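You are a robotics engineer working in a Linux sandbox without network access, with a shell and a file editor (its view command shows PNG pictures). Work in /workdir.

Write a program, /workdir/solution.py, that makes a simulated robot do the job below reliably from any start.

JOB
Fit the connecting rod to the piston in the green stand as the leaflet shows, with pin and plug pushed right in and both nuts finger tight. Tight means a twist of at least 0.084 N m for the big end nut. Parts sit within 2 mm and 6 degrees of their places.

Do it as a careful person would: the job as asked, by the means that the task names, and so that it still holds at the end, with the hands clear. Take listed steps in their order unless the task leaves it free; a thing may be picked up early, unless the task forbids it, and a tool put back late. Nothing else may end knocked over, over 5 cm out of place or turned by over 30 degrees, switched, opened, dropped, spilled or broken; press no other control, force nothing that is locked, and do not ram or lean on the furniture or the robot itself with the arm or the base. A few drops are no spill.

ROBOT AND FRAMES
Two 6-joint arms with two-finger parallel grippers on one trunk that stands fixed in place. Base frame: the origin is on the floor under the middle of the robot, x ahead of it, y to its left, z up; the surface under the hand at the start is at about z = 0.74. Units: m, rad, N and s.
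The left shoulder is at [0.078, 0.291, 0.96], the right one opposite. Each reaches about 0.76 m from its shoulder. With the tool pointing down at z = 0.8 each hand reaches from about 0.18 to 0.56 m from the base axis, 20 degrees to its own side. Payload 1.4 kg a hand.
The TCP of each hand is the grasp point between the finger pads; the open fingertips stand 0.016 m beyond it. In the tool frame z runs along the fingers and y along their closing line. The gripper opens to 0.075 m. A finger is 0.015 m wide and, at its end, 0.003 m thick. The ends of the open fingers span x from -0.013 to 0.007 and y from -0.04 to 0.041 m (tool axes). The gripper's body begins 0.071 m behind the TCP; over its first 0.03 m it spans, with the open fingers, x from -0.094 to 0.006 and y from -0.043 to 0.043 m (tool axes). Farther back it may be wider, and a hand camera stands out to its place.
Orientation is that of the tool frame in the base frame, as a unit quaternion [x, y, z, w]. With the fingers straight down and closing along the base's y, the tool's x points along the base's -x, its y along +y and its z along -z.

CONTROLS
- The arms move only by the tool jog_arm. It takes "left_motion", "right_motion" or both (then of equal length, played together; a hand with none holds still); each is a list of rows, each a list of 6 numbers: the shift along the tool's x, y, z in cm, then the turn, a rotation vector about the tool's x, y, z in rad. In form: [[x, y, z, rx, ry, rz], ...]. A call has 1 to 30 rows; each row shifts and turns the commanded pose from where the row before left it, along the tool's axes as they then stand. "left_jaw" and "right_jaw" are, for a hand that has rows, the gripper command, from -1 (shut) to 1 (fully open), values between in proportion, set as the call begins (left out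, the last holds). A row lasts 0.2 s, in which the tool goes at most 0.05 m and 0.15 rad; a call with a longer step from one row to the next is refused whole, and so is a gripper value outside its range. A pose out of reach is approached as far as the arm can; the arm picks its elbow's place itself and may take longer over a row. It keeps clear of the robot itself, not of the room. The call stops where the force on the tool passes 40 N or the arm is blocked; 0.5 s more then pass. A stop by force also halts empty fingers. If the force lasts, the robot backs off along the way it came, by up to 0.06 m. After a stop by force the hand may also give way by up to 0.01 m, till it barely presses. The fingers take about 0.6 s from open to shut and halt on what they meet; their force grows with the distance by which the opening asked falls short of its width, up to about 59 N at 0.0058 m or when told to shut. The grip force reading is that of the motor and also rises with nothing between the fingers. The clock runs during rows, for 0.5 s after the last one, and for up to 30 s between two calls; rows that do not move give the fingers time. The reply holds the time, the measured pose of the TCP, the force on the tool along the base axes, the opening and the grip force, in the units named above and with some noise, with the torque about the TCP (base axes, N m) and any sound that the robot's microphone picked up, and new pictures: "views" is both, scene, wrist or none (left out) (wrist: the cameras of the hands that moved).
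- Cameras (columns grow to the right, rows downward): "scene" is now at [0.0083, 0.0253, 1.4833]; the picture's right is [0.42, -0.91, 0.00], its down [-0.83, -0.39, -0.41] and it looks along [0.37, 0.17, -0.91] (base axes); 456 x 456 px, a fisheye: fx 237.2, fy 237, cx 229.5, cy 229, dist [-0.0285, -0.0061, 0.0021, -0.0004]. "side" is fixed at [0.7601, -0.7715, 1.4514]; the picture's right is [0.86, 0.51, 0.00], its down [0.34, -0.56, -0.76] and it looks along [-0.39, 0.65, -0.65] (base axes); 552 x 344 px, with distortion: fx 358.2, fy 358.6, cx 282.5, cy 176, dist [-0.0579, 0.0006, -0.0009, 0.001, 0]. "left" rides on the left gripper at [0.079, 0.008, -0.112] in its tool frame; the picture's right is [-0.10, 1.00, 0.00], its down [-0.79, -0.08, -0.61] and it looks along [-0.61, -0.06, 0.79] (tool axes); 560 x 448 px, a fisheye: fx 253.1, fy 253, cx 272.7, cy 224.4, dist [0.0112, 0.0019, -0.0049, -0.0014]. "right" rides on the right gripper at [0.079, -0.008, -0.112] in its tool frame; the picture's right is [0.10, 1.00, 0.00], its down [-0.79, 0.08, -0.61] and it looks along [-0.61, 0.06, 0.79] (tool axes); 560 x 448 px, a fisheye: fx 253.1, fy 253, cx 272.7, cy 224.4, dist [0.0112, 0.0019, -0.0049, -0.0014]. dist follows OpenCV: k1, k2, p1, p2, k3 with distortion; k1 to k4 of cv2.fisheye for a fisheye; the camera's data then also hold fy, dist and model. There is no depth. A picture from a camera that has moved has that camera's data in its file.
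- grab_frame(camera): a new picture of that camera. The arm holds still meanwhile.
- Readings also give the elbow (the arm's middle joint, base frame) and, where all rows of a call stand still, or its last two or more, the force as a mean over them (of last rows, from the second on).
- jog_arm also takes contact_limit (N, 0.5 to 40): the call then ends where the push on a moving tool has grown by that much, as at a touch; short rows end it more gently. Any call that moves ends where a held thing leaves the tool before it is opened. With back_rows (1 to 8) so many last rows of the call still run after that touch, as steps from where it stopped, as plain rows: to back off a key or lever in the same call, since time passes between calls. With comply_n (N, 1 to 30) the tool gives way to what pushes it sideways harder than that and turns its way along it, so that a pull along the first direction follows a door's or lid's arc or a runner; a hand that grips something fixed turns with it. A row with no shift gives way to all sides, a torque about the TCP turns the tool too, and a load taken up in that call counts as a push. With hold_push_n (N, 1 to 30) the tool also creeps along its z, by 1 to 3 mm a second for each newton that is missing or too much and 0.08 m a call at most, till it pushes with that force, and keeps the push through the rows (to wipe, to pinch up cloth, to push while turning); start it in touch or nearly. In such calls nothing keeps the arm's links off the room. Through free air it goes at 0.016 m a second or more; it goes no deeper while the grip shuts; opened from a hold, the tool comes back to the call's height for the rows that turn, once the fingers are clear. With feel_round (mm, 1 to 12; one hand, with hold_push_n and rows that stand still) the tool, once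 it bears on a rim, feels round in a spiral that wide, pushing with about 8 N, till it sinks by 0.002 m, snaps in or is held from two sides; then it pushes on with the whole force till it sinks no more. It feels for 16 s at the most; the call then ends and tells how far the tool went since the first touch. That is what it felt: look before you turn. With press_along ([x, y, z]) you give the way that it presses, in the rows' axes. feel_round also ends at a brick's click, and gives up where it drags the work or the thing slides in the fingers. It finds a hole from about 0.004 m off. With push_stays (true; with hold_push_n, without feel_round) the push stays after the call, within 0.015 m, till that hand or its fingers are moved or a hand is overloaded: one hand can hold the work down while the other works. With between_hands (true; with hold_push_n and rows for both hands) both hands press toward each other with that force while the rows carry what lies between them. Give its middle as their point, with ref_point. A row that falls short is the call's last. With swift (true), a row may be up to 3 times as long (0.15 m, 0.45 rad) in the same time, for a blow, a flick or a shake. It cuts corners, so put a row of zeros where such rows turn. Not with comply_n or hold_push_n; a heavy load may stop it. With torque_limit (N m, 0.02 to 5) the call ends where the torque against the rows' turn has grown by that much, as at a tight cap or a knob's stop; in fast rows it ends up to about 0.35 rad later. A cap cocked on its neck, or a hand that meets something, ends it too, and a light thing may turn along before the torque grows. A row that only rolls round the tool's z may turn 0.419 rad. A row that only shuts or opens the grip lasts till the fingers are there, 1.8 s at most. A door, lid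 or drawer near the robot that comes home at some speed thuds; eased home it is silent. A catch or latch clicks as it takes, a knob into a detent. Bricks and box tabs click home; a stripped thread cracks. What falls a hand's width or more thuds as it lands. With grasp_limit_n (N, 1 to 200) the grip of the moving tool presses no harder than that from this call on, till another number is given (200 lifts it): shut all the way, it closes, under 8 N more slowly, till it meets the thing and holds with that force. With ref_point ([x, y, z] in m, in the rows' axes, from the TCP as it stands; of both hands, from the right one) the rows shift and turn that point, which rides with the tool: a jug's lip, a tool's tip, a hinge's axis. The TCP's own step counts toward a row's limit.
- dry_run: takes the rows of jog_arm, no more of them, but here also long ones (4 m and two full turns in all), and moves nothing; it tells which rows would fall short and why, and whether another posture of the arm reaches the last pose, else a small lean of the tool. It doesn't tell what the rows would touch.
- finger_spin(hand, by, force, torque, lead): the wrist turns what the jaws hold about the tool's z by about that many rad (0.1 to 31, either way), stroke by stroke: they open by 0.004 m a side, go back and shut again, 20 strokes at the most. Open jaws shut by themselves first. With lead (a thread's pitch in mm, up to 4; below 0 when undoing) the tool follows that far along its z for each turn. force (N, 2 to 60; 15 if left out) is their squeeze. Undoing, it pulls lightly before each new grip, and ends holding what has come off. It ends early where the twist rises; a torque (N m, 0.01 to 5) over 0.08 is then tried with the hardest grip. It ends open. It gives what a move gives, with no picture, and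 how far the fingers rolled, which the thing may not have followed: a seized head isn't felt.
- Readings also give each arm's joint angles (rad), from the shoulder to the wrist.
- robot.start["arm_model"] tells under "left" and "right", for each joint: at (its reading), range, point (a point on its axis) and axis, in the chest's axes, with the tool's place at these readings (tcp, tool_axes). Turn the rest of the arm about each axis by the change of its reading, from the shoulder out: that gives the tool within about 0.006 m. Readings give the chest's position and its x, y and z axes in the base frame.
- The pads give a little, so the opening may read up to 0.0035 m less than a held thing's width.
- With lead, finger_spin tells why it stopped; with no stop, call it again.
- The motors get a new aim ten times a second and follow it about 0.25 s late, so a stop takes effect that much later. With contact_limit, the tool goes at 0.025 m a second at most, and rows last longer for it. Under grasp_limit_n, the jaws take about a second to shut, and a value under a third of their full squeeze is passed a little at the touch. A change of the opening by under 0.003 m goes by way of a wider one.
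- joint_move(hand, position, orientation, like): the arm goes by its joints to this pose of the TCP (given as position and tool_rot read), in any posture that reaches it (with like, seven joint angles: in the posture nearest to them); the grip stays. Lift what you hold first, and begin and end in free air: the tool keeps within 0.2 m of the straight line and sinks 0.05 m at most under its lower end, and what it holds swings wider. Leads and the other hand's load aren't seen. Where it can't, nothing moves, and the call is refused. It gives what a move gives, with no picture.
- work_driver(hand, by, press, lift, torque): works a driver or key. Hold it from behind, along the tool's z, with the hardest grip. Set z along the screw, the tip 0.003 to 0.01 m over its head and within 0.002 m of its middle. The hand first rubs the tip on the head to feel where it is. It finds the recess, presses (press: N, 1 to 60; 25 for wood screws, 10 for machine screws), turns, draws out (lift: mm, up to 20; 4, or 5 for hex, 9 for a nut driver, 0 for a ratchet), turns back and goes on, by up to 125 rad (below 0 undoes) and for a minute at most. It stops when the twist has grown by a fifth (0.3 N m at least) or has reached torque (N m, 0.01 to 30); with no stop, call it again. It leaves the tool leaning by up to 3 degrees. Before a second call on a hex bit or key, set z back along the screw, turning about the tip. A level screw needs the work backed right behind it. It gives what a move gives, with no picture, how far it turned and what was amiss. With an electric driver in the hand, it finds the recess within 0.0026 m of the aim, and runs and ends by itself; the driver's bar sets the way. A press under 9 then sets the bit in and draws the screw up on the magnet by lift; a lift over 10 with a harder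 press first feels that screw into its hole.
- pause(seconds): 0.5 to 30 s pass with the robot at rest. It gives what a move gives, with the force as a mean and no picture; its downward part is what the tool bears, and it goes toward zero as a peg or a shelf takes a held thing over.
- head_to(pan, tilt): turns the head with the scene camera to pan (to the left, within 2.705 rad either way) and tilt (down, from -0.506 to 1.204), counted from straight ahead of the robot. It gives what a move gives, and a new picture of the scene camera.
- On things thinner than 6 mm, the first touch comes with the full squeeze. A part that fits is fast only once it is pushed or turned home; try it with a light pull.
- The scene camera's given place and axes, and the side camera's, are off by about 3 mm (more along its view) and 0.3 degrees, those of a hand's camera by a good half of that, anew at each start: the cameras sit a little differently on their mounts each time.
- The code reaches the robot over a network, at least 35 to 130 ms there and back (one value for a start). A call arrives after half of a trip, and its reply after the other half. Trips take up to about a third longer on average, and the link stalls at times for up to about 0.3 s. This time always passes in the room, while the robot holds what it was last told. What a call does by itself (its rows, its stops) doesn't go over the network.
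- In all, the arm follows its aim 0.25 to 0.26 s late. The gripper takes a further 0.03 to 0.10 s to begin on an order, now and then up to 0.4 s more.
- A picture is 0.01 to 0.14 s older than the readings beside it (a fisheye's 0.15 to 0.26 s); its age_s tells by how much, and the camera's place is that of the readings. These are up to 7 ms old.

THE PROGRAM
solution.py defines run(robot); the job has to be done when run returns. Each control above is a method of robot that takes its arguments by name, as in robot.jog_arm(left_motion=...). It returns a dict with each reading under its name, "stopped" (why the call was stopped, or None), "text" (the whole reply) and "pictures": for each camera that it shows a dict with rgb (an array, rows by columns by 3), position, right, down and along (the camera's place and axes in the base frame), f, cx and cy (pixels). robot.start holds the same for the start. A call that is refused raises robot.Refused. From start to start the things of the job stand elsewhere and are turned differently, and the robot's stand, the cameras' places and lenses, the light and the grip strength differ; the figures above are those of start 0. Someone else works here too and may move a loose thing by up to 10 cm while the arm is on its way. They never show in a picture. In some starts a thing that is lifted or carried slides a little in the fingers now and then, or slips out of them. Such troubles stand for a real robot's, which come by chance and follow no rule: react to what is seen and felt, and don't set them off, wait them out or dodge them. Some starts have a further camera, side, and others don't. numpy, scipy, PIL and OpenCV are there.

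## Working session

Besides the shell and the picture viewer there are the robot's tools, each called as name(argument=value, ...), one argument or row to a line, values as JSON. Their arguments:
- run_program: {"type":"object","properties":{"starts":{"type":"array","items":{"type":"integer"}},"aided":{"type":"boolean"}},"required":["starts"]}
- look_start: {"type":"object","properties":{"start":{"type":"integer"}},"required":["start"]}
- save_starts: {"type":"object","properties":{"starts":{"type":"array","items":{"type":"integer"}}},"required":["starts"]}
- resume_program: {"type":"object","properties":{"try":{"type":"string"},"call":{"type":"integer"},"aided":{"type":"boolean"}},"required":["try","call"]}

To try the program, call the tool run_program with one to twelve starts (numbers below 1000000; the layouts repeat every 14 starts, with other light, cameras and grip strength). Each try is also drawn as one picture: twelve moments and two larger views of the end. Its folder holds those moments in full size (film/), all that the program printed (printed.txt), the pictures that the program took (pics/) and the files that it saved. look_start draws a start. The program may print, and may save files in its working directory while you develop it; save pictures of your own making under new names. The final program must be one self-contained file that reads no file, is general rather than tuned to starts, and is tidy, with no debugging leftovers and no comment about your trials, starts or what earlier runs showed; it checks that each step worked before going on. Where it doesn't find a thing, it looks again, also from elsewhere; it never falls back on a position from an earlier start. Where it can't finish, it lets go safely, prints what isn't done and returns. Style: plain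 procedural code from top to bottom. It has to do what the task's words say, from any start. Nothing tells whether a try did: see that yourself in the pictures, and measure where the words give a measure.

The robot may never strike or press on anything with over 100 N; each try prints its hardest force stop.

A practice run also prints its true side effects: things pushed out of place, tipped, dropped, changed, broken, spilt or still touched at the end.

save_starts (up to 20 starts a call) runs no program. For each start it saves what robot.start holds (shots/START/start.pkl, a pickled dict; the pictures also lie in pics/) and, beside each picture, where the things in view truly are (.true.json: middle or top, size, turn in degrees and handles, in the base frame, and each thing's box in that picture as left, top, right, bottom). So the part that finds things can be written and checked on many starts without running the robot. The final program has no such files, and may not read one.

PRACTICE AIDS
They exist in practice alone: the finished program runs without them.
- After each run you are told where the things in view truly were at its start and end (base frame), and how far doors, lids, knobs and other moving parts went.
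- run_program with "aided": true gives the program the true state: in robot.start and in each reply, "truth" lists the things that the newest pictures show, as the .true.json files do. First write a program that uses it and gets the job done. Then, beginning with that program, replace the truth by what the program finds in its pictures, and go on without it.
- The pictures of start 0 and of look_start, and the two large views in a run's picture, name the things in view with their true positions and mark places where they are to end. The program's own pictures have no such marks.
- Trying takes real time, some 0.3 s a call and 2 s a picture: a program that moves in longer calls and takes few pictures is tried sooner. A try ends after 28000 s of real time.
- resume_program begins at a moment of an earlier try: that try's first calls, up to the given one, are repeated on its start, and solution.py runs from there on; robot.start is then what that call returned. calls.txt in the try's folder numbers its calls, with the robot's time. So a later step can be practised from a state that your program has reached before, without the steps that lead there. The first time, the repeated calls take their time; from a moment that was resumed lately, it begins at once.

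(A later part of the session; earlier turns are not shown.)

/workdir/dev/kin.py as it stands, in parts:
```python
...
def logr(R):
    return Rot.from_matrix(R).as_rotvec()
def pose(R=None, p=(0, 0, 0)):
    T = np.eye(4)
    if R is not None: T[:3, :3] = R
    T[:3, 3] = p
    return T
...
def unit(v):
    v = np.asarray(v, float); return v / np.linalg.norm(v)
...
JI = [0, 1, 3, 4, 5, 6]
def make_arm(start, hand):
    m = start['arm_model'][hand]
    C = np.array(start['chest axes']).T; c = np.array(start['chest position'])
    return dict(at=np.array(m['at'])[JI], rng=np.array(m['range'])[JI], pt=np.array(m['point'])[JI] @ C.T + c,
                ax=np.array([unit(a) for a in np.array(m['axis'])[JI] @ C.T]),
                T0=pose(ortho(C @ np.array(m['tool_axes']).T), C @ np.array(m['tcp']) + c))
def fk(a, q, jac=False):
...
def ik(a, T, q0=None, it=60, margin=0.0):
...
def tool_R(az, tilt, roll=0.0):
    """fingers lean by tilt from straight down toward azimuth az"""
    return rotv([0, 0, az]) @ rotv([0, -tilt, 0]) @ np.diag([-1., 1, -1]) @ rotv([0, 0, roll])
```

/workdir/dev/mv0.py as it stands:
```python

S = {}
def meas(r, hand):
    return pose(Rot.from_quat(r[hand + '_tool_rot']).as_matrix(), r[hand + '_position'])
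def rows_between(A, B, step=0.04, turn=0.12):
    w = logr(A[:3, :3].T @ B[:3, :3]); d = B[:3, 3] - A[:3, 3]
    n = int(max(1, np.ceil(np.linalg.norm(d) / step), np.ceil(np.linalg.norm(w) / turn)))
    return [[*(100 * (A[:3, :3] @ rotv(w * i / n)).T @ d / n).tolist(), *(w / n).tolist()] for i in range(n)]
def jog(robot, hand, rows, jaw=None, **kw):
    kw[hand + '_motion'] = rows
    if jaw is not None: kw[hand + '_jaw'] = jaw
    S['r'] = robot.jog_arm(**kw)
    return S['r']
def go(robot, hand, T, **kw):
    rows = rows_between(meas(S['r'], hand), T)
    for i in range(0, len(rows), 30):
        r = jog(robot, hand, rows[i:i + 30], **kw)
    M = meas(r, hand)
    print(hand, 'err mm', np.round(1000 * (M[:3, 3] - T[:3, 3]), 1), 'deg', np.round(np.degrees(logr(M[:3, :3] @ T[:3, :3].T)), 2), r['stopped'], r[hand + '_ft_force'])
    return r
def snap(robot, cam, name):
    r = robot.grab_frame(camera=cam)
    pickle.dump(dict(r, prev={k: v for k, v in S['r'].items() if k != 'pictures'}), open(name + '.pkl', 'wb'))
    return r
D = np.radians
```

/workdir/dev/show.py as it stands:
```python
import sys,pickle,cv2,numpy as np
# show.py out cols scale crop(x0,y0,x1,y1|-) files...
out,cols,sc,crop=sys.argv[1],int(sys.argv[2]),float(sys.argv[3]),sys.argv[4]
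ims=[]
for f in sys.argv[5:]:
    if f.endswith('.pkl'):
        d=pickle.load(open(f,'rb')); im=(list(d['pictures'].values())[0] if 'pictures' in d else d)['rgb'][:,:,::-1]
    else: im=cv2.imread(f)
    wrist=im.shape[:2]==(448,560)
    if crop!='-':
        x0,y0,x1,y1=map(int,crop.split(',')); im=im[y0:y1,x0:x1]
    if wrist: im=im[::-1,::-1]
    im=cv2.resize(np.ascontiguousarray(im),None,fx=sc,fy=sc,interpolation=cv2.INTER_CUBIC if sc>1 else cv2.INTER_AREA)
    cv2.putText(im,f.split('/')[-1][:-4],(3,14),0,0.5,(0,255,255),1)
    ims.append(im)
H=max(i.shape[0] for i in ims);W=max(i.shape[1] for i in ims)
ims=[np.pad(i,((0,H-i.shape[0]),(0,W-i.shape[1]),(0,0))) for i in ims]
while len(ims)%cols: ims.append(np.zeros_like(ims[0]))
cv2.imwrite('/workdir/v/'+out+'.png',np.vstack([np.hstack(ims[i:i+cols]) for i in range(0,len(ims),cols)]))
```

View /workdir/v/a.png

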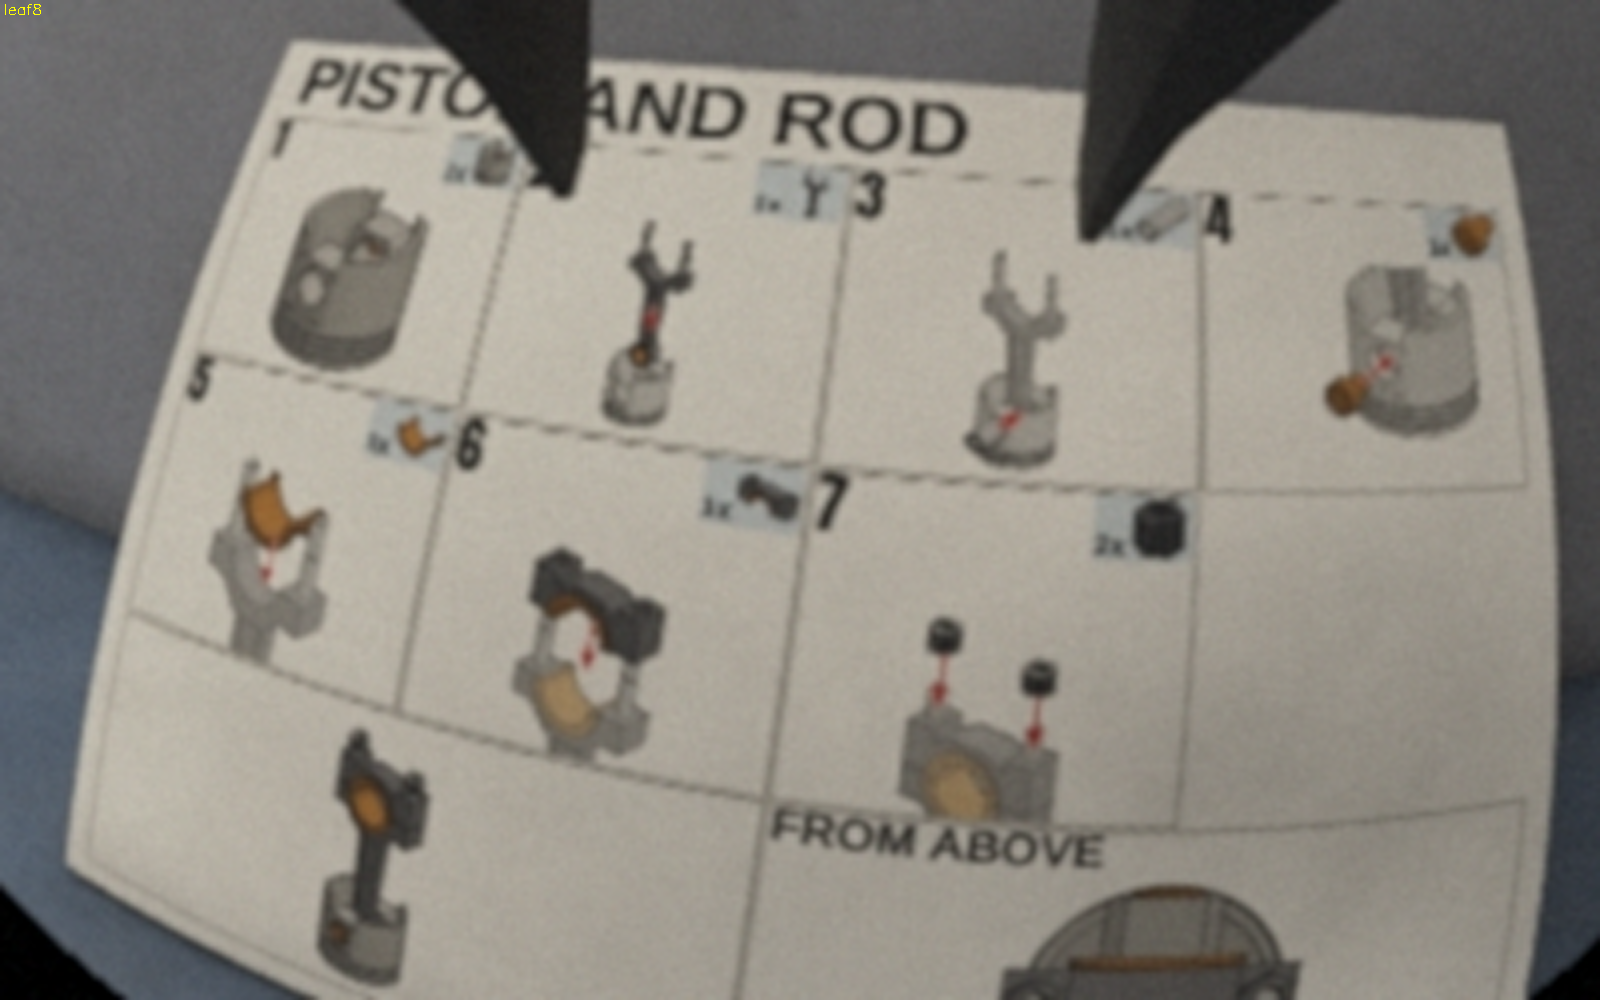

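View /workdir/v/b.png

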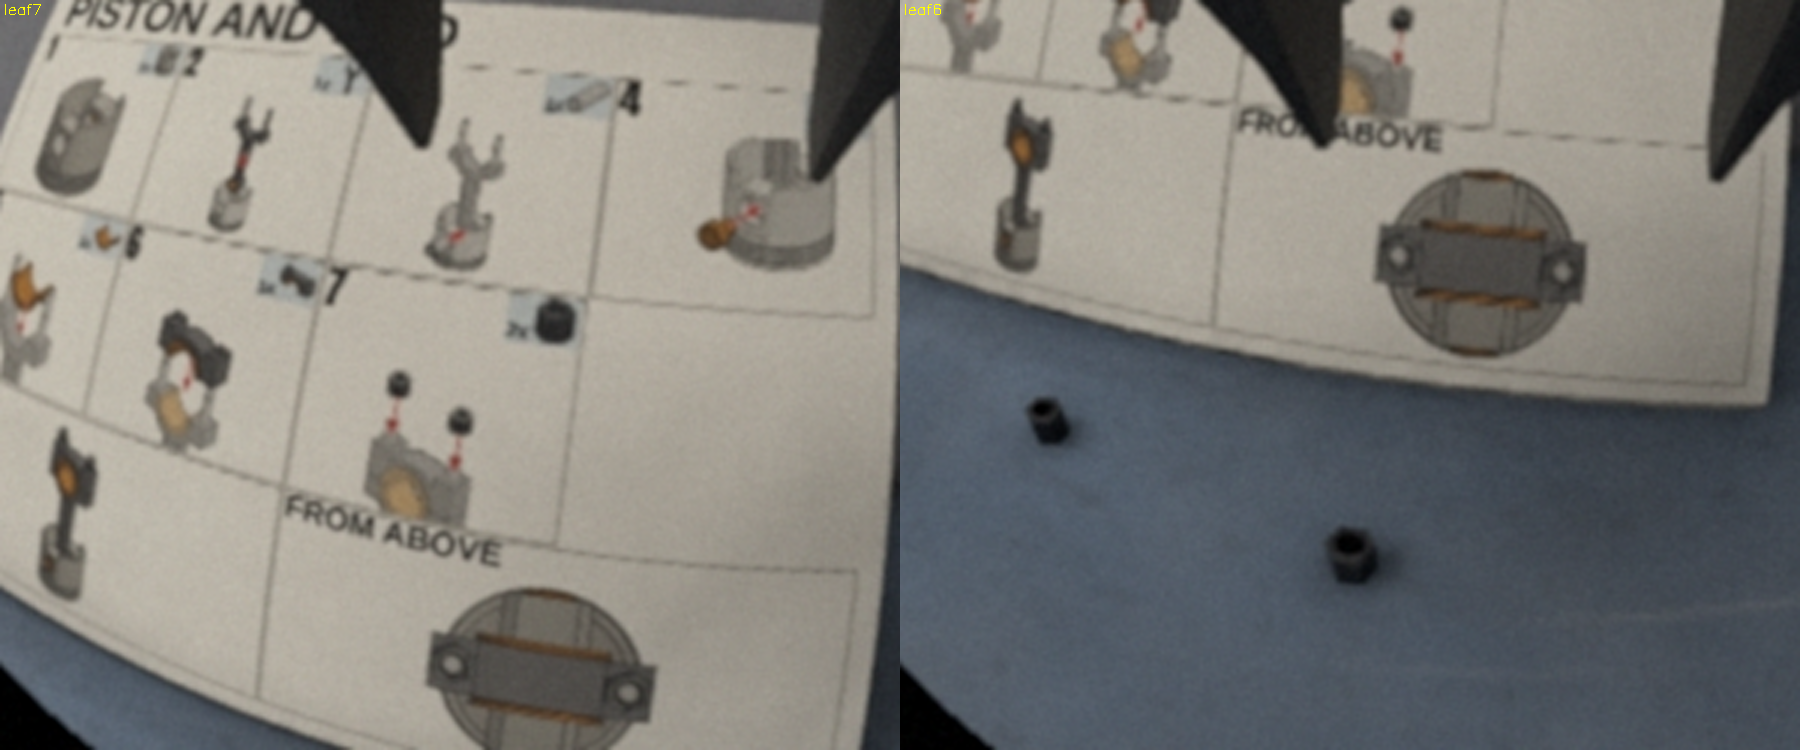

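```bash
cd /workdir/dev; cat > e2.py <<'EOF'
def run(robot):
    S['r'] = robot.start
    h = 'left'; a = make_arm(robot.start, h); log = []
    T = pose(tool_R(D(-10), D(45)), (.55, .08, .95))
    t0 = time.time()
    r = robot.joint_move(hand=h, position=T[:3, 3].tolist(), orientation=Rot.from_matrix(T[:3, :3]).as_quat().tolist())
    print(r['text'])
    q0, e = ik(a, T); C = T
    def cmd(q, tag, extra=0):
        nonlocal C
        B = fk(a, q)
        r = jog(robot, h, rows_between(C, B) + [[0] * 6] * extra); C = B
        log.append((tag, q.copy(), {k: v for k, v in r.items() if k != 'pictures'}))
    cmd(q0, -1)
    for j in range(6):
        for v in list(np.arange(1, 9) * .005) + [.04, .04, .041, .042, .043, .044] + list(np.arange(7, -9, -1) * .005) + [-.02, 0]:
            q = q0.copy(); q[j] += v; cmd(q, j)
    print(time.time() - t0)
    pickle.dump((a, log), open('log.pkl', 'wb'))
EOF
cat kin.py mv0.py e2.py > ../solution.py
```

```text
(no output)
```

run_program(
  starts=[0,1,2],
  aided=true,
)

```text
start 0: the program ran to its end; ended at 148 s after 194 calls; force stops 0; side effects: none; picture: runs/003_start0/film.png
truly, at the start (base frame, m): connecting rod middle [0.432, 0.104, 0.749], turned -76.0 degrees; gudgeon pin middle [0.45, -0.119, 0.758], turned -76.0 degrees; pin plug middle [0.462, -0.163, 0.758], turned -76.0 degrees; bearing shell middle [0.437, -0.025, 0.75], turned 27.0 degrees; rod cap middle [0.402, 0.307, 0.752], turned -13.0 degrees; big end nut middle [0.645, -0.196, 0.746], turned 20.0 degrees; big end nut middle [0.617, -0.313, 0.746], turned 2.0 degrees; engine piston middle [0.57, 0.0, 0.781], turned -90.0 degrees; pin block middle [0.462, -0.167, 0.747], turned -76.0 degrees
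truly, at the end (base frame, m): connecting rod middle [0.432, 0.104, 0.749], turned -76.0 degrees; gudgeon pin middle [0.45, -0.119, 0.758], turned -76.0 degrees; pin plug middle [0.462, -0.163, 0.758], turned -76.0 degrees; bearing shell middle [0.437, -0.025, 0.75], turned 27.0 degrees; rod cap middle [0.402, 0.307, 0.752], turned -13.0 degrees; big end nut middle [0.645, -0.196, 0.746], turned 20.0 degrees; big end nut middle [0.617, -0.313, 0.746], turned 2.0 degrees; engine piston middle [0.57, 0.0, 0.781], turned -90.0 degrees; pin block middle [0.462, -0.167, 0.747], turned -76.0 degrees; leaflet middle [0.798, -0.243, 0.873], turned -93.0 degrees
clock: 1.1
left_position: [0.5296, 0.0814, 0.9386]
left_tool_rot: [0.079, 0.935, -0.037, 0.344]
left_ft_force: [-3.2, 1.9, -0.1]
left_ft_torque: [-0.01, 0.02, 0.04]
left_finger_gap: 0.075
left_finger_force: 0.1
left_joint angles: [0.473, 0.515, 0.0, 1.452, 0.489, 1.751, 0.239]
left_elbow: [0.1929, 0.232, 1.19]
right_position: [0.2594, -0.4702, 0.9773]
right_tool_rot: [0.006, 1.0, -0.004, -0.003]
right_ft_force: [-0.2, 0.4, 0.4]
right_ft_torque: [0.0, -0.02, 0.03]
right_finger_gap: 0.075
right_finger_force: 0.0
right_joint angles: [-0.607, 0.096, 0.0, 1.737, 1.309, 1.58, -0.595]
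right_elbow: [0.0969, -0.3261, 1.223]
chest position: [-0.0001, -0.0, 0.9601]
chest axes: [[1.0, 0.0, 0.0], [0.0, 1.0, 0.0], [0.0, 0.0, 1.0]]
head pan, tilt: [0.436, 1.147]
131.29109740257263

start 1: the program ran to its end; ended at 149 s after 194 calls; force stops 0; side effects: none; picture: runs/003_start1/film.png
truly, at the start (base frame, m): connecting rod middle [0.581, 0.2, 0.749], turned -121.0 degrees; gudgeon pin middle [0.436, -0.129, 0.758], turned -91.0 degrees; pin plug middle [0.437, -0.174, 0.758], turned -91.0 degrees; bearing shell middle [0.626, 0.074, 0.75], turned 19.0 degrees; rod cap middle [0.429, -0.03, 0.752], turned 163.0 degrees; big end nut middle [0.684, -0.016, 0.746], turned 102.0 degrees; big end nut middle [0.504, -0.106, 0.746], turned -47.0 degrees; pin block middle [0.435, -0.179, 0.747], turned -91.0 degrees; engine piston middle [0.57, 0.0, 0.781], turned -90.0 degrees
truly, at the end (base frame, m): connecting rod middle [0.581, 0.2, 0.749], turned -121.0 degrees; gudgeon pin middle [0.436, -0.129, 0.758], turned -91.0 degrees; pin plug middle [0.437, -0.174, 0.758], turned -91.0 degrees; bearing shell middle [0.626, 0.074, 0.75], turned 19.0 degrees; rod cap middle [0.429, -0.03, 0.752], turned 163.0 degrees; big end nut middle [0.684, -0.016, 0.746], turned 102.0 degrees; big end nut middle [0.504, -0.106, 0.746], turned -47.0 degrees; engine piston middle [0.57, 0.0, 0.781], turned -90.0 degrees; pin block middle [0.435, -0.179, 0.747], turned -91.0 degrees
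clock: 1.1
left_position: [0.5311, 0.0826, 0.9388]
left_tool_rot: [0.075, 0.935, -0.036, 0.344]
left_ft_force: [-2.6, 1.1, -0.7]
left_ft_torque: [-0.03, 0.05, -0.03]
left_finger_gap: 0.075
left_finger_force: 0.1
left_joint angles: [0.471, 0.517, 0.0, 1.447, 0.492, 1.756, 0.244]
left_elbow: [0.194, 0.2321, 1.189]
right_position: [0.2902, -0.1609, 0.9812]
right_tool_rot: [-0.005, 1.0, 0.004, -0.003]
right_ft_force: [0.1, -0.2, 0.3]
right_ft_torque: [0.02, -0.02, -0.01]
right_finger_gap: 0.075
right_finger_force: 0.0
right_joint angles: [0.466, 0.136, 0.0, 1.676, 1.332, 1.562, 0.456]
right_elbow: [0.11, -0.275, 1.2219]
chest position: [-0.0001, 0.0, 0.9601]
chest axes: [[1.0, 0.0, 0.0], [0.0, 1.0, 0.0], [0.0, 0.0, 1.0]]
head pan, tilt: [-0.183, 0.724]
126.14068055152893

start 2: the program ran to its end; ended at 150 s after 194 calls; force stops 0; side effects: none; picture: runs/003_start2/film.png
truly, at the start (base frame, m): connecting rod middle [0.411, 0.254, 0.749], turned -76.0 degrees; gudgeon pin middle [0.365, -0.002, 0.758], turned -65.0 degrees; pin plug middle [0.385, -0.043, 0.758], turned -65.0 degrees; bearing shell middle [0.309, 0.02, 0.75], turned -62.0 degrees; rod cap middle [0.493, 0.14, 0.752], turned 133.0 degrees; big end nut middle [0.551, -0.01, 0.746], turned -55.0 degrees; big end nut middle [0.621, -0.073, 0.746], turned 149.0 degrees; pin block middle [0.386, -0.047, 0.747], turned -65.0 degrees; engine piston middle [0.57, 0.1, 0.781], turned -90.0 degrees
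truly, at the end (base frame, m): connecting rod middle [0.411, 0.254, 0.749], turned -76.0 degrees; gudgeon pin middle [0.365, -0.002, 0.758], turned -65.0 degrees; pin plug middle [0.385, -0.043, 0.758], turned -65.0 degrees; bearing shell middle [0.309, 0.02, 0.75], turned -62.0 degrees; rod cap middle [0.493, 0.14, 0.752], turned 133.0 degrees; big end nut middle [0.551, -0.01, 0.746], turned -55.0 degrees; big end nut middle [0.621, -0.073, 0.746], turned 149.0 degrees; engine piston middle [0.57, 0.1, 0.781], turned -90.0 degrees; pin block middle [0.386, -0.047, 0.747], turned -65.0 degrees; leaflet middle [0.791, -0.142, 0.873], turned -91.0 degrees
clock: 1.1
left_position: [0.5314, 0.0813, 0.9388]
left_tool_rot: [0.087, 0.934, -0.037, 0.345]
left_ft_force: [-3.3, 1.0, -0.6]
left_ft_torque: [-0.05, 0.08, 0.04]
left_finger_gap: 0.075
left_finger_force: 0.0
left_joint angles: [0.471, 0.517, 0.0, 1.449, 0.485, 1.747, 0.223]
left_elbow: [0.194, 0.232, 1.19]
right_position: [0.265, -0.0537, 0.9816]
right_tool_rot: [-0.006, 1.0, 0.005, -0.004]
right_ft_force: [-0.3, 1.1, 0.7]
right_ft_torque: [0.02, -0.03, 0.02]
right_finger_gap: 0.075
right_finger_force: 0.1
right_joint angles: [0.775, 0.3, 0.0, 1.473, 1.365, 1.559, 0.763]
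right_elbow: [0.1298, -0.2311, 1.212]
chest position: [0.0001, -0.0, 0.9601]
chest axes: [[1.0, -0.0001, 0.0], [0.0001, 1.0, 0.0], [0.0, 0.0, 1.0]]
head pan, tilt: [-0.113, 1.004]
134.0157961845398
```

```bash
ls /workdir/runs
```

```text
002_start0
003_start0
003_start1
003_start2
```

```bash
cd /workdir/dev; python3 -c "import matplotlib; print(matplotlib.__version__)"; pip list 2>/dev/null | head -40; which gcc g++ cc; cat > a2.py <<'EOF'
from kin import *
np.set_printoptions(precision=1,suppress=True,linewidth=220)
def meas(r, hand): return pose(Rot.from_quat(r[hand + '_tool_rot']).as_matrix(), r[hand + '_position'])
for s in (0,2):
    a,log=pickle.load(open(f'../runs/003_start{s}/log.pkl','rb'))
    q0=log[0][1]
    E=[]
    for t,q,r in log:
        qm=np.array(r['left_joint angles'])[JI]; F=fk(a,qm); M=meas(r,'left')
        E.append(np.r_[F[:3,3]-M[:3,3],logr(F[:3,:3]@M[:3,:3].T)]*1000)
    print('fk err',np.mean(E,0),np.std(E,0))
    print('first',(np.array(log[0][2]['left_joint angles'])[JI]-q0)*1000)
    print('cmd',' '.join('%3.0f'%(1000*(q-q0)[0]) for t,q,r in log if t==0))
    for j in range(6):
        print('j%d '%j,' '.join('%3.0f'%(1000*(np.array(r['left_joint angles'])[JI]-q0)[j]) for t,q,r in log if t==j))
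    for j in range(6):
        print('err j%d'%j,' '.join('%3.0f'%(1000*(np.array(r['left_joint angles'])[JI]-q)[j]) for t,q,r in log[::6]))
    if s==0:
      for j in range(6):
        tau=[(fk(a,q,True)[1].T@np.r_[r['left_ft_force'],r['left_ft_torque']])[j] for t,q,r in log if t==j]
        print('tau%d'%j,' '.join('%4.0f'%(100*x) for x in tau))
      for j in range(3):
        P=np.array([r['left_position'] for t,q,r in log if t==j]); d=unit(fk(a,q0,True)[1][:3,j])
        print('pos%d'%j,(P-P[0])@d*1000)
EOF
python3 a2.py
```

```text
fk err [-0.1 -0.   0.   0.1 -0.  -0.2] [0.3 0.3 0.4 1.  1.4 1.2]
first [  4.6 -13.1  16.2  18.7 -14.1   9. ]
cmd   5  10  15  20  25  30  35  40  40  40  41  42  43  44  35  30  25  20  15  10   5   0  -5 -10 -15 -20 -25 -30 -35 -40 -20   0
j0    7  10  10  15  21  26  28  35  35  35  36  36  36  40  36  35  33  26  21  17  12   7   1  -4  -9 -16 -18 -25 -26 -35 -26  -4
j1  -11  -8  -3  -1   1  10  11  20  20  22  22  22  24  24  24  24  24  22  22  22  22  22  20  22  17  17  11   1  -1  -8  -8  -6
j2    2   2   3   3   9  10  23  23  23  23  23  23  26  30  30  28  30  28  28  26  26  17   7   7   2  -2  -5 -19 -23 -26 -26  -7
j3    7   7   7   7  18  16  25  25  25  25  25  32  32  32  32  32  32  32  32  30  26  21  18  18   4   2   2   2 -14 -14 -12 -12
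j4   -2  -2  -2  -0   7  14  14  21  21  21  21  21  29  29  29  28  28  28  28  14  14   3   1   1 -11 -12 -12 -26 -26 -35 -37 -16
j5    4   4   4  11  11  18  19  26  26  26  26  30  33  33  33  32  32  32  25  23  14   9   5  -3  -5 -12 -14 -21 -23 -31 -29 -16
err j0   5  -4  -6   6   6   5  -4  -2  -2  -2  -4  -2  -2  -2  -0  -2  -4  -2  -2  -4  -2  -4  -4  -4  -4  -4  -4  -4  -4  -4  -4  -4  -4
err j1 -13 -15 -15 -13 -11 -11 -21 -18  -6  22  31  -6  -6  -6  -6  -4  -6  -4  -4  -4  -4  -4  -4  -4  -4  -4  -4  -3  -3  -3  -3  -3  -3
err j2  16  14  12  10   9   7   7   5   5   5   3  -8 -17 -14  16  18  -7  -7  -7  -5  -7  -7  -5  -7  -7  -5  -5  -5  -7  -7  -5  -5  -5
err j3  19  12  11  12  12  12   9   9   9   7   7   7   7   7   7   7   7 -14 -10  12  28  26  -5  -0  -0  -0  -0  -0  -0   2  -0  -0  -0
err j4 -14  -5  -5  -4  -4  -2  -4  -4  -2  -4  -4  -4  -4  -4  -2  -4  -4  -4  -4  -4  -2  -4 -20 -19  -2   3   4 -12 -12 -12 -12 -12 -12
err j5   9   9   5   5   5   5   5   5   5   4   4   5   4   4   4   5   4   4   4   4   5   4   4   4   4   4   4  -6 -14 -11  13   8 -16
tau0   14   16   -7   21  -83  -61  -39  -42   17   -4  -12  -26  -14   11    4  -13   12   36   56   37   47  -30  -43   39    9  -46  -54  -31   24   38    7  -19
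tau1    2   17    8   20  -19  -25   44   42   25   57   34   51  -59  -20  -30   27   27   39  -34   26   69   88   43   54  -19   36   85    6   61   58    1   18
tau2   93   39  -56    1  -59  -76  -48  -34  -12  -52  -62  -68  -58  -72  -21  102   36  106   71   43   27   92    3  101   65   92   79  151  106   49   36    6
tau3   -7   28   -2  -18   35  -19   17   -2   -0  -46  -50   10    1   -3   10  -21    6   10   43   -9    2   -9    9   16  -28   13   15   36   20    8   12  -20
tau4    4  -12  -12  -16  -14   -1    1   -5    9    1    5   -1    2  -13   13    2    3  -18  -13   -1   21  -10  -17   13   -2   -3    7    1   15    0    1  -10
tau5    2    4  -10   -8   -5   -1   -6   -5   -1   -6   -3   -1   -4  -10   -7    5   -5   -5    1   11    3    5    1    8    5    2    1    6   -0   -2   -1    4
pos0 [  0.    1.3   1.7   3.8   6.3   8.9  10.1  13.8  14.   14.1  14.4  14.5  15.1  16.3  14.8  13.2  12.5   9.3   6.4   4.3   1.6  -1.1  -3.6  -6.4  -9.1 -13.1 -14.7 -17.9 -19.3 -23.6 -19.4  -6.7]
pos1 [ 0.   1.1  3.3  4.8  5.3  9.4 10.6 15.4 15.5 15.5 15.5 15.5 16.2 16.2 16.1 16.  15.9 15.8 15.6 15.5 15.3 15.1 14.8 14.6 12.1 11.6  9.2  4.3  3.6 -0.6 -0.3 -0.1]
pos2 [  0.   -0.1   0.2   0.5   2.3   3.7   8.4   8.6   8.7   8.8   9.    9.   10.6  12.   12.   11.9  11.7  11.7  11.4  11.   10.8   7.2   2.4   2.3  -0.   -1.1  -2.9  -8.9 -10.9 -12.5 -12.3  -4. ]
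fk err [ 0.  -0.  -0.   0.1  0.2  0.1] [0.2 0.3 0.3 1.  1.1 1.2]
first [  4.3 -10.4  15.1  14.2 -12.4   8.9]
cmd   5  10  15  20  25  30  35  40  40  40  41  42  43  44  35  30  25  20  15  10   5   0  -5 -10 -15 -20 -25 -30 -35 -40 -20   0
j0    4   7   9  14  16  23  25  34  34  35  35  35  35  35  34  30  28  25  23  16   9   6   0  -5  -6 -13 -20 -26 -29 -33 -26  -3
j1   -9  -7  -7  -5   2   9  19  19  19  19  19  19  21  23  23  23  23  23  23  23  21  21  21  21  21  12  12   5   4  -3  -2  -2
j2   -1   1   1   1  11  16  27  27  29  29  29  29  34  34  36  34  34  32  27  22  20   9   8  -1  -3  -3 -17 -20 -36 -36 -34 -20
j3    4   4   4  11  14  16  16  30  30  30  30  30  30  30  30  30  30  30  30  28  26  26  14  14   7   5  -2  -2  -9 -10  -9  -9
j4   -4  -0  -0  -0   5  10  15  21  21  21  26  28  28  28  28  28  26  26  26  21  12  10   1  -0  -7 -11 -14 -23 -25 -28 -26 -18
j5    2   2   5   7  14  19  25  33  32  32  32  32  32  32  32  32  32  23  23  14  12   5   4  -5  -7 -14 -16 -26 -26 -35 -31 -17
err j0   4  -7  -7   5   5   7  -3  -3  -3  -1  -1  -3  -1  -1  -1  -1  -1  -1  -1  -1  -3  -3  -3  -3  -1  -3  -3  -3  -3  -3  -3  -3  -3
err j1 -10  -9  -9  -9  -9  -9 -25 -21  -7  21  35  -0  -0  -0  -0  -2  -0  -0  -0  -0  -0  -0  -0  -0  -0  -0  -0  -0  -0  -0  -0  -0  -0
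err j2  15   9   8   8   9   9   2   4   4   1  -1  -9 -13 -10  12  17 -20  -6  -3  -3  -3  -5  -5  -6  -6  -6  -6  -6  -6  -6  -6  -6  -5
err j3  14  12  11   9   9   7   5   4   0   2   4   2   2   2   2   2   4 -14 -12  10  24  30  -5   4   4   4   2   4   4   4   4   4   4
err j4 -12  -5  -5  -7  -7  -7  -5  -5  -5  -4  -4  -5  -5  -5  -4  -4  -4  -4  -4  -4  -4  -4 -20 -19  -2  10   7 -14  -9  -7  -7  -7  -7
err j5   9   5   5   4   4   2   4   4   4   4   4   4   4   4   4   2   2   2   2   2   2   2   2   2   2   2   2  -8  -7 -12   4   6 -17Traceback (most recent call last):
  File "<string>", line 1, in <module>
    import matplotlib; print(matplotlib.__version__)
    ^^^^^^^^^^^^^^^^^
ModuleNotFoundError: No module named 'matplotlib'
which: no gcc in (/usr/local/sbin:/usr/local/bin:/usr/sbin:/usr/bin:/sbin:/bin)
which: no g++ in (/usr/local/sbin:/usr/local/bin:/usr/sbin:/usr/bin:/sbin:/bin)
which: no cc in (/usr/local/sbin:/usr/local/bin:/usr/sbin:/usr/bin:/sbin:/bin)
```

```bash
cd /workdir/dev; cat > mv1.py <<'EOF'

def init(robot):
    S['r'] = robot.start; S['log'] = []
    for h in ('left', 'right'):
        S[h] = make_arm(robot.start, h); S[h]['C'] = meas(robot.start, h)
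def qmeas(h):
    return ik(S[h], meas(S['r'], h), np.array(S['r'][h + '_joint angles'])[JI])[0]
def play(robot, h, poses, extra=0, **kw):
    rows = []
    for B in poses:
        rows += rows_between(S[h]['C'], B); S[h]['C'] = B
    rows += [[0] * 6] * extra
    for i in range(0, len(rows), 30):
        r = jog(robot, h, rows[i:i + 30], **kw)
        if r['stopped']: print('STOP', r['stopped'])
    return r
BAND = np.array([5, 20, 14, 15, 11, 10]) * 1e-3
def goto(robot, h, T, **kw):
    a = S[h]; q0 = qmeas(h); q, e = ik(a, T, q0)
    if e > 1e-3: print('unreachable', h, T[:3, 3])
    return play(robot, h, [fk(a, q + BAND * np.clip((q - q0) / 0.02, -1, 1))], extra=1, **kw)
EOF
cat > e3.py <<'EOF'
def run(robot):
    init(robot); t0 = time.time()
    pan = robot.start['head pan, tilt'][0]
    if abs(pan - 0.436) < .002:      # gripper views
        goto(robot, 'left', pose(tool_R(D(-75), D(65)), (.36, .10, 1.0)))
        S['r'] = robot.head_to(pan=-0.1, tilt=0.9)
        for i, (p, az, tilt, roll, jaw) in enumerate([((.40, -.06, .90), 15, 0, 0, 1), ((.40, -.06, .90), 15, 0, 0, -1), ((.38, .0, .93), 15, 0, 0, -1), ((.40, -.08, .90), -75, 0, 0, 1), ((.40, -.08, .90), -75, 0, 0, -1), ((.40, -.08, .90), -30, 0, 0, 1), ((.40, -.1, .90), 105, 0, 0, 1), ((.40, -.1, .90), 105, 0, 0, -1), ((.40, -.1, .90), 60, 0, 0, 1), ((.38, -.02, .93), 95, 80, 0, 1), ((.38, -.02, .93), 95, 80, 0, -1), ((.48, -.08, .93), 15, 70, 0, 1)]):
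            goto(robot, 'right', pose(tool_R(D(az), D(tilt), D(roll)), p), jaw=jaw)
            play(robot, 'right', [], extra=3)
            snap(robot, 'left', 'grip%02d' % i)
            if i < 2: snap(robot, 'right', 'own%02d' % i)
    else:
        h = 'left'; a = S[h]; log = []
        T = pose(tool_R(D(-10), D(45)), (.55, .08, .95))
        S['r'] = robot.joint_move(hand=h, position=T[:3, 3].tolist(), orientation=Rot.from_matrix(T[:3, :3]).as_quat().tolist()); a['C'] = T
        q0, e = ik(a, T)
        def cmd(qs, tag, extra=0):
            r = play(robot, h, [fk(a, q) for q in qs], extra)
            log.append((tag, np.array(qs), {k: v for k, v in r.items() if k != 'pictures'}))
        rng = np.random.default_rng(0)
        if abs(pan + 0.183) < .002:   # repeatability of continuous approach
            for amp, n in ((3, 1), (3, 3), (4, 6)):
                for sg in (np.array([1, 1, 1, 1, 1, 1]), np.array([-1, -1, -1, -1, -1, -1]), np.array([1, 1, -1, -1, 1, 1])):
                    for k in range(8):
                        q = q0 + rng.normal(0, .004, 6)
                        b = -sg * BAND * amp
                        cmd([q + b / 2, q + b, q + b] + [q + b * (1 - (i + 1) / n) for i in range(n)], (amp, n, tuple(sg)))
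        elif abs(pan + 0.113) < .002:   # pulses
            for j in range(4):
                for sg in (1, -1):
                    for m in (1, 1.25, 1.5, 1.5, 1.75, 1.75, 2, 2, 2.25, 2.25, 2.5, 2.5, 3, 3):
                        q = qmeas(h); p = q.copy(); p[j] += sg * m * BAND[j]
                        cmd([q, p, q], (j, sg, m))
        else:    # decaying dither
            for n, amp in ((8, 3), (14, 3), (14, 2)):
                for k in range(12):
                    q = q0 + rng.normal(0, .01, 6)
                    cmd([q + (-1) ** i * BAND * (amp + (0.7 - amp) * i / (n - 1)) * np.array([1, 1, -1, -1, 1, 1]) for i in range(n)] + [q], (n, amp))
        pickle.dump((a, log), open('log.pkl', 'wb'))
    print(time.time() - t0)
EOF
cat kin.py mv0.py mv1.py e3.py > ../solution.py
```

```text
(no output)
```

run_program(
  starts=[0,1,2,7],
  aided=true,
)

```text
start 0: the program ran to its end; ended at 47 s after 40 calls; force stops 0; side effects: none; picture: runs/004_start0/film.png
truly, at the start (base frame, m): connecting rod middle [0.432, 0.104, 0.749], turned -76.0 degrees; gudgeon pin middle [0.45, -0.119, 0.758], turned -76.0 degrees; pin plug middle [0.462, -0.163, 0.758], turned -76.0 degrees; bearing shell middle [0.437, -0.025, 0.75], turned 27.0 degrees; rod cap middle [0.402, 0.307, 0.752], turned -13.0 degrees; big end nut middle [0.645, -0.196, 0.746], turned 20.0 degrees; big end nut middle [0.617, -0.313, 0.746], turned 2.0 degrees; engine piston middle [0.57, 0.0, 0.781], turned -90.0 degrees; pin block middle [0.462, -0.167, 0.747], turned -76.0 degrees
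truly, at the end (base frame, m): connecting rod middle [0.432, 0.104, 0.749], turned -76.0 degrees; gudgeon pin middle [0.45, -0.119, 0.758], turned -76.0 degrees; pin plug middle [0.462, -0.163, 0.758], turned -76.0 degrees; bearing shell middle [0.437, -0.025, 0.75], turned 27.0 degrees; rod cap middle [0.402, 0.307, 0.752], turned -13.0 degrees; big end nut middle [0.645, -0.196, 0.746], turned 20.0 degrees; big end nut middle [0.617, -0.313, 0.746], turned 2.0 degrees; engine piston middle [0.57, 0.0, 0.781], turned -90.0 degrees; pin block middle [0.462, -0.167, 0.747], turned -76.0 degrees; leaflet middle [0.798, -0.243, 0.873], turned -93.0 degrees
61.954604625701904

start 1: the program ran to its end; ended at 137 s after 73 calls; force stops 0; side effects: none; picture: runs/004_start1/film.png
truly, at the start (base frame, m): connecting rod middle [0.581, 0.2, 0.749], turned -121.0 degrees; gudgeon pin middle [0.436, -0.129, 0.758], turned -91.0 degrees; pin plug middle [0.437, -0.174, 0.758], turned -91.0 degrees; bearing shell middle [0.626, 0.074, 0.75], turned 19.0 degrees; rod cap middle [0.429, -0.03, 0.752], turned 163.0 degrees; big end nut middle [0.684, -0.016, 0.746], turned 102.0 degrees; big end nut middle [0.504, -0.106, 0.746], turned -47.0 degrees; pin block middle [0.435, -0.179, 0.747], turned -91.0 degrees; engine piston middle [0.57, 0.0, 0.781], turned -90.0 degrees
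truly, at the end (base frame, m): connecting rod middle [0.581, 0.2, 0.749], turned -121.0 degrees; gudgeon pin middle [0.436, -0.129, 0.758], turned -91.0 degrees; pin plug middle [0.437, -0.174, 0.758], turned -91.0 degrees; bearing shell middle [0.626, 0.074, 0.75], turned 19.0 degrees; rod cap middle [0.429, -0.03, 0.752], turned 163.0 degrees; big end nut middle [0.684, -0.016, 0.746], turned 102.0 degrees; big end nut middle [0.504, -0.106, 0.746], turned -47.0 degrees; engine piston middle [0.57, 0.0, 0.781], turned -90.0 degrees; pin block middle [0.435, -0.179, 0.747], turned -91.0 degrees
116.47342491149902

start 2: the program ran to its end; ended at 132 s after 113 calls; force stops 0; side effects: none; picture: runs/004_start2/film.png
truly, at the start (base frame, m): connecting rod middle [0.411, 0.254, 0.749], turned -76.0 degrees; gudgeon pin middle [0.365, -0.002, 0.758], turned -65.0 degrees; pin plug middle [0.385, -0.043, 0.758], turned -65.0 degrees; bearing shell middle [0.309, 0.02, 0.75], turned -62.0 degrees; rod cap middle [0.493, 0.14, 0.752], turned 133.0 degrees; big end nut middle [0.551, -0.01, 0.746], turned -55.0 degrees; big end nut middle [0.621, -0.073, 0.746], turned 149.0 degrees; pin block middle [0.386, -0.047, 0.747], turned -65.0 degrees; engine piston middle [0.57, 0.1, 0.781], turned -90.0 degrees
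truly, at the end (base frame, m): connecting rod middle [0.411, 0.254, 0.749], turned -76.0 degrees; gudgeon pin middle [0.365, -0.002, 0.758], turned -65.0 degrees; pin plug middle [0.385, -0.043, 0.758], turned -65.0 degrees; bearing shell middle [0.309, 0.02, 0.75], turned -62.0 degrees; rod cap middle [0.493, 0.14, 0.752], turned 133.0 degrees; big end nut middle [0.551, -0.01, 0.746], turned -55.0 degrees; big end nut middle [0.621, -0.073, 0.746], turned 149.0 degrees; engine piston middle [0.57, 0.1, 0.781], turned -90.0 degrees; pin block middle [0.386, -0.047, 0.747], turned -65.0 degrees; leaflet middle [0.791, -0.142, 0.873], turned -91.0 degrees
114.28155469894409

start 7: the program ran to its end; ended at 117 s after 37 calls; force stops 0; side effects: none; picture: runs/004_start7/film.png
truly, at the start (base frame, m): connecting rod middle [0.487, 0.26, 0.749], turned -97.0 degrees; gudgeon pin middle [0.457, -0.018, 0.758], turned -60.0 degrees; pin plug middle [0.481, -0.056, 0.758], turned -60.0 degrees; bearing shell middle [0.523, 0.087, 0.75], turned 61.0 degrees; rod cap middle [0.437, 0.156, 0.752], turned -84.0 degrees; big end nut middle [0.608, 0.025, 0.746], turned 167.0 degrees; big end nut middle [0.669, -0.094, 0.746], turned 72.0 degrees; pin block middle [0.482, -0.061, 0.747], turned -60.0 degrees; engine piston middle [0.62, 0.15, 0.781], turned -90.0 degrees
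truly, at the end (base frame, m): connecting rod middle [0.487, 0.26, 0.749], turned -97.0 degrees; gudgeon pin middle [0.457, -0.018, 0.758], turned -60.0 degrees; pin plug middle [0.481, -0.056, 0.758], turned -60.0 degrees; bearing shell middle [0.523, 0.087, 0.75], turned 61.0 degrees; rod cap middle [0.437, 0.156, 0.752], turned -84.0 degrees; big end nut middle [0.608, 0.025, 0.746], turned 167.0 degrees; big end nut middle [0.669, -0.094, 0.746], turned 72.0 degrees; engine piston middle [0.62, 0.15, 0.781], turned -90.0 degrees; pin block middle [0.482, -0.061, 0.747], turned -60.0 degrees; leaflet middle [0.835, -0.108, 0.873], turned -89.0 degrees
96.09785437583923
```

```bash
cd /workdir; python3 dev/show.py a 4 1 60,0,500,330 runs/004_start0/grip*.pkl
```

```text
(no output)
```

View /workdir/v/a.png

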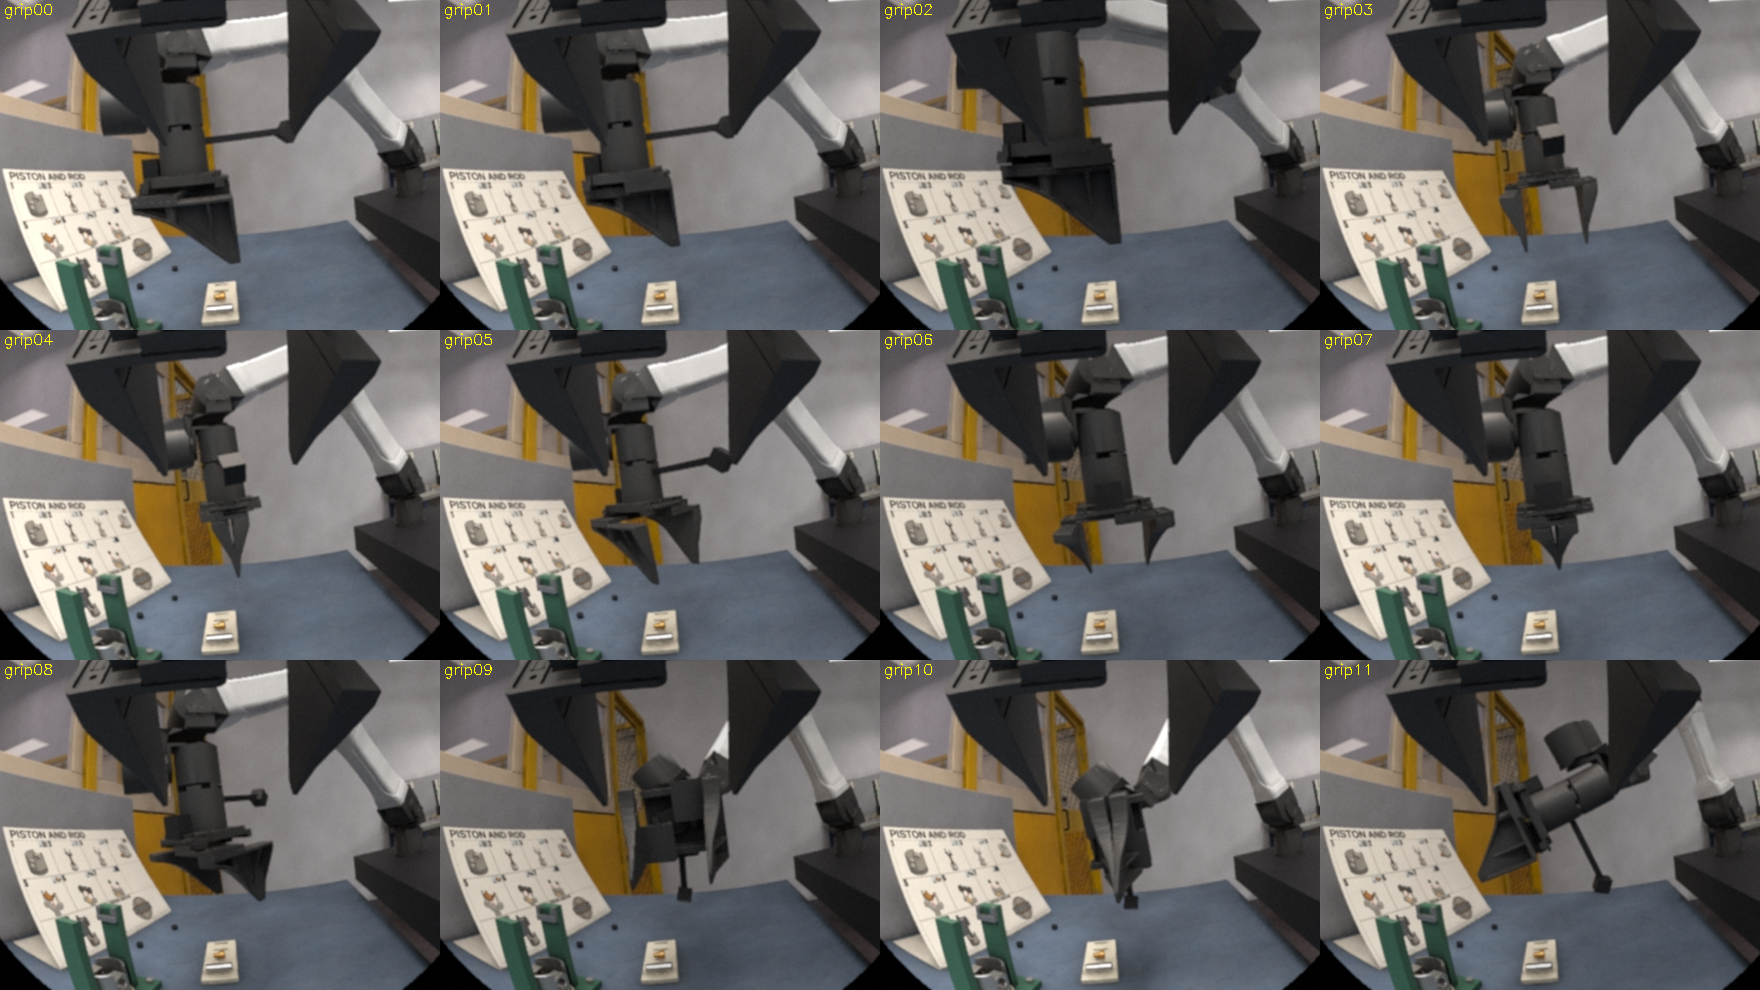

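```bash
cd /workdir/dev; cat > a3.py <<'EOF'
from kin import *
np.set_printoptions(precision=1,suppress=True,linewidth=220)
def meas(r, hand): return pose(Rot.from_quat(r[hand + '_tool_rot']).as_matrix(), r[hand + '_position'])
def qm(a,r):
    q=np.array(r['left_joint angles'])[JI]
    F,J,_=fk(a,q,True);M=meas(r,'left')
    e=np.r_[M[:3,3]-F[:3,3],logr(M[:3,:3]@F[:3,:3].T)]; w=np.array([1/1e-4]*3+[1/8e-4]*3)
    return q+np.linalg.lstsq(np.vstack([J*w[:,None],np.eye(6)/6e-4]),np.r_[e*w,np.zeros(6)],rcond=None)[0]
for s in (1,7):
    a,log=pickle.load(open(f'../runs/004_start{s}/log.pkl','rb'))
    for tag in dict.fromkeys(t for t,_,_ in log):
        E=np.array([qm(a,r)-q[-1] for t,q,r in log if t==tag])*1000
        P=np.array([r['left_position']-fk(a,q[-1])[:3,3] for t,q,r in log if t==tag])*1000
        print(tag[:2],np.array(tag[2:]),'q',E.mean(0),E.std(0),'p',P.mean(0),P.std(0))
a,log=pickle.load(open(f'../runs/004_start2/log.pkl','rb'))
for j in range(4):
    for sg in (1,-1):
        print(j,sg,np.array([(qm(a,r)-q[-1])[j] for t,q,r in log if t[:2]==(j,sg)])*1000)
EOF
python3 a3.py
```

```text
(3, 1) [[1 1 1 1 1 1]] q [ -4.5 -22.9 -12.6 -16.1 -12.4 -11.4] [1.9 5.5 5.9 4.3 2.3 1.9] p [ 5.9 -2.  18.8] [1.1 0.6 1.6]
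(3, 1) [[-1 -1 -1 -1 -1 -1]] q [ 4.7 30.7 16.  17.  12.1 12.4] [1.9 3.3 9.2 4.1 2.4 2.3] p [ -7.7   2.7 -23.7] [1.3 1.2 1.8]
(3, 1) [[ 1  1 -1 -1  1  1]] q [ -3.  -24.6  20.8  17.4 -11.9  -9.7] [1.5 2.8 5.8 3.5 1.5 2.3] p [-7.3  3.8  2.1] [1.  1.1 1.1]
(3, 3) [[1 1 1 1 1 1]] q [ -4.  -23.1 -10.3 -18.4 -12.4 -11.2] [2.  1.5 4.5 4.3 2.6 1.6] p [ 5.7 -2.2 18.3] [0.6 1.  1.2]
(3, 3) [[-1 -1 -1 -1 -1 -1]] q [ 6.9 30.2 20.6 14.2 12.9 12.8] [1.8 4.3 7.2 4.5 2.4 1.6] p [ -8.6   2.1 -24.9] [1.2 0.7 1.3]
(3, 3) [[ 1  1 -1 -1  1  1]] q [ -2.4 -19.   14.3  17.5 -10.   -7.8] [1.7 3.3 5.3 3.4 2.2 1.4] p [-6.   3.   1.8] [0.8 0.7 1.1]
(4, 6) [[1 1 1 1 1 1]] q [ -5.  -19.1 -11.7 -12.3 -11.6  -8.5] [2.8 3.1 5.7 4.2 2.2 2.4] p [ 5.1 -1.3 15.9] [0.9 1.2 0.9]
(4, 6) [[-1 -1 -1 -1 -1 -1]] q [ 7.1 30.4 11.7 16.2 12.3 13.8] [0.8 1.7 5.6 5.4 2.2 2.6] p [ -7.    1.  -21.9] [0.5 0.5 0.8]
(4, 6) [[ 1  1 -1 -1  1  1]] q [ -5.6 -15.1  11.9  20.7 -12.3  -7.4] [1.6 2.4 5.5 4.5 2.  2.2] p [-5.6  4.3  0.2] [0.3 0.7 0.4]
(8, 3) [] q [-0.3  7.8  5.1 -6.   0.7  2.1] [1.5 4.8 5.  3.7 1.5 2. ] p [ 0.   0.2 -5.1] [0.9 1.  2.3]
(14, 3) [] q [ 0.7 -0.2  6.9 -2.3 -0.6  0.3] [1.5 3.4 4.4 2.6 1.4 1.6] p [-1.2  0.1 -2.2] [0.7 0.8 1.5]
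(14, 2) [] q [ 0.5  3.6  7.9 -4.  -1.4 -0.3] [2.7 7.  2.9 3.9 2.1 3.3] p [-1.1  0.  -4.4] [0.8 1.5 3.9]
0 1 [ 0.8  1.6  1.8  0.2  0.4  0.1  0.4 -0.2  0.3  0.1  0.3  0.3  0.7  1.4]
0 -1 [-0.1  1.  -0.5 -0.8 -0.6 -1.3 -0.2 -0.1 -0.6 -0.6 -0.3 -0.  -0.4  0.4]
1 1 [-0.4  1.   0.4  0.2  0.3  0.4  0.2  1.6  2.1  0.9  7.1  1.7 13.3 15.1]
1 -1 [ 0.3  0.3  0.1 -0.2  0.  -0.4  0.1  0.4 -0.1  0.1 -3.1 -0.8 -8.3 -7.7]
2 1 [-0.4  0.3 -2.  -1.3  4.9  1.2 11.7 14.2 11.5 14.4  9.9 13.5 17.6 16.1]
2 -1 [ -3.   -3.1  -2.8  -3.   -5.   -5.6  -6.3  -0.7 -12.9 -10.3  -9.3  -7.  -19.4 -20.1]
3 1 [ 0.3  3.   1.9  9.5  6.4  3.7  8.4 14.  12.1 14.  14.9 17.7 21.  17.8]
3 -1 [ 0.8  1.1  1.7  1.   0.5  0.4 -0.1 -2.6 -0.8 -2.5 -2.6 -1.3 -1.8 -5.9]
```

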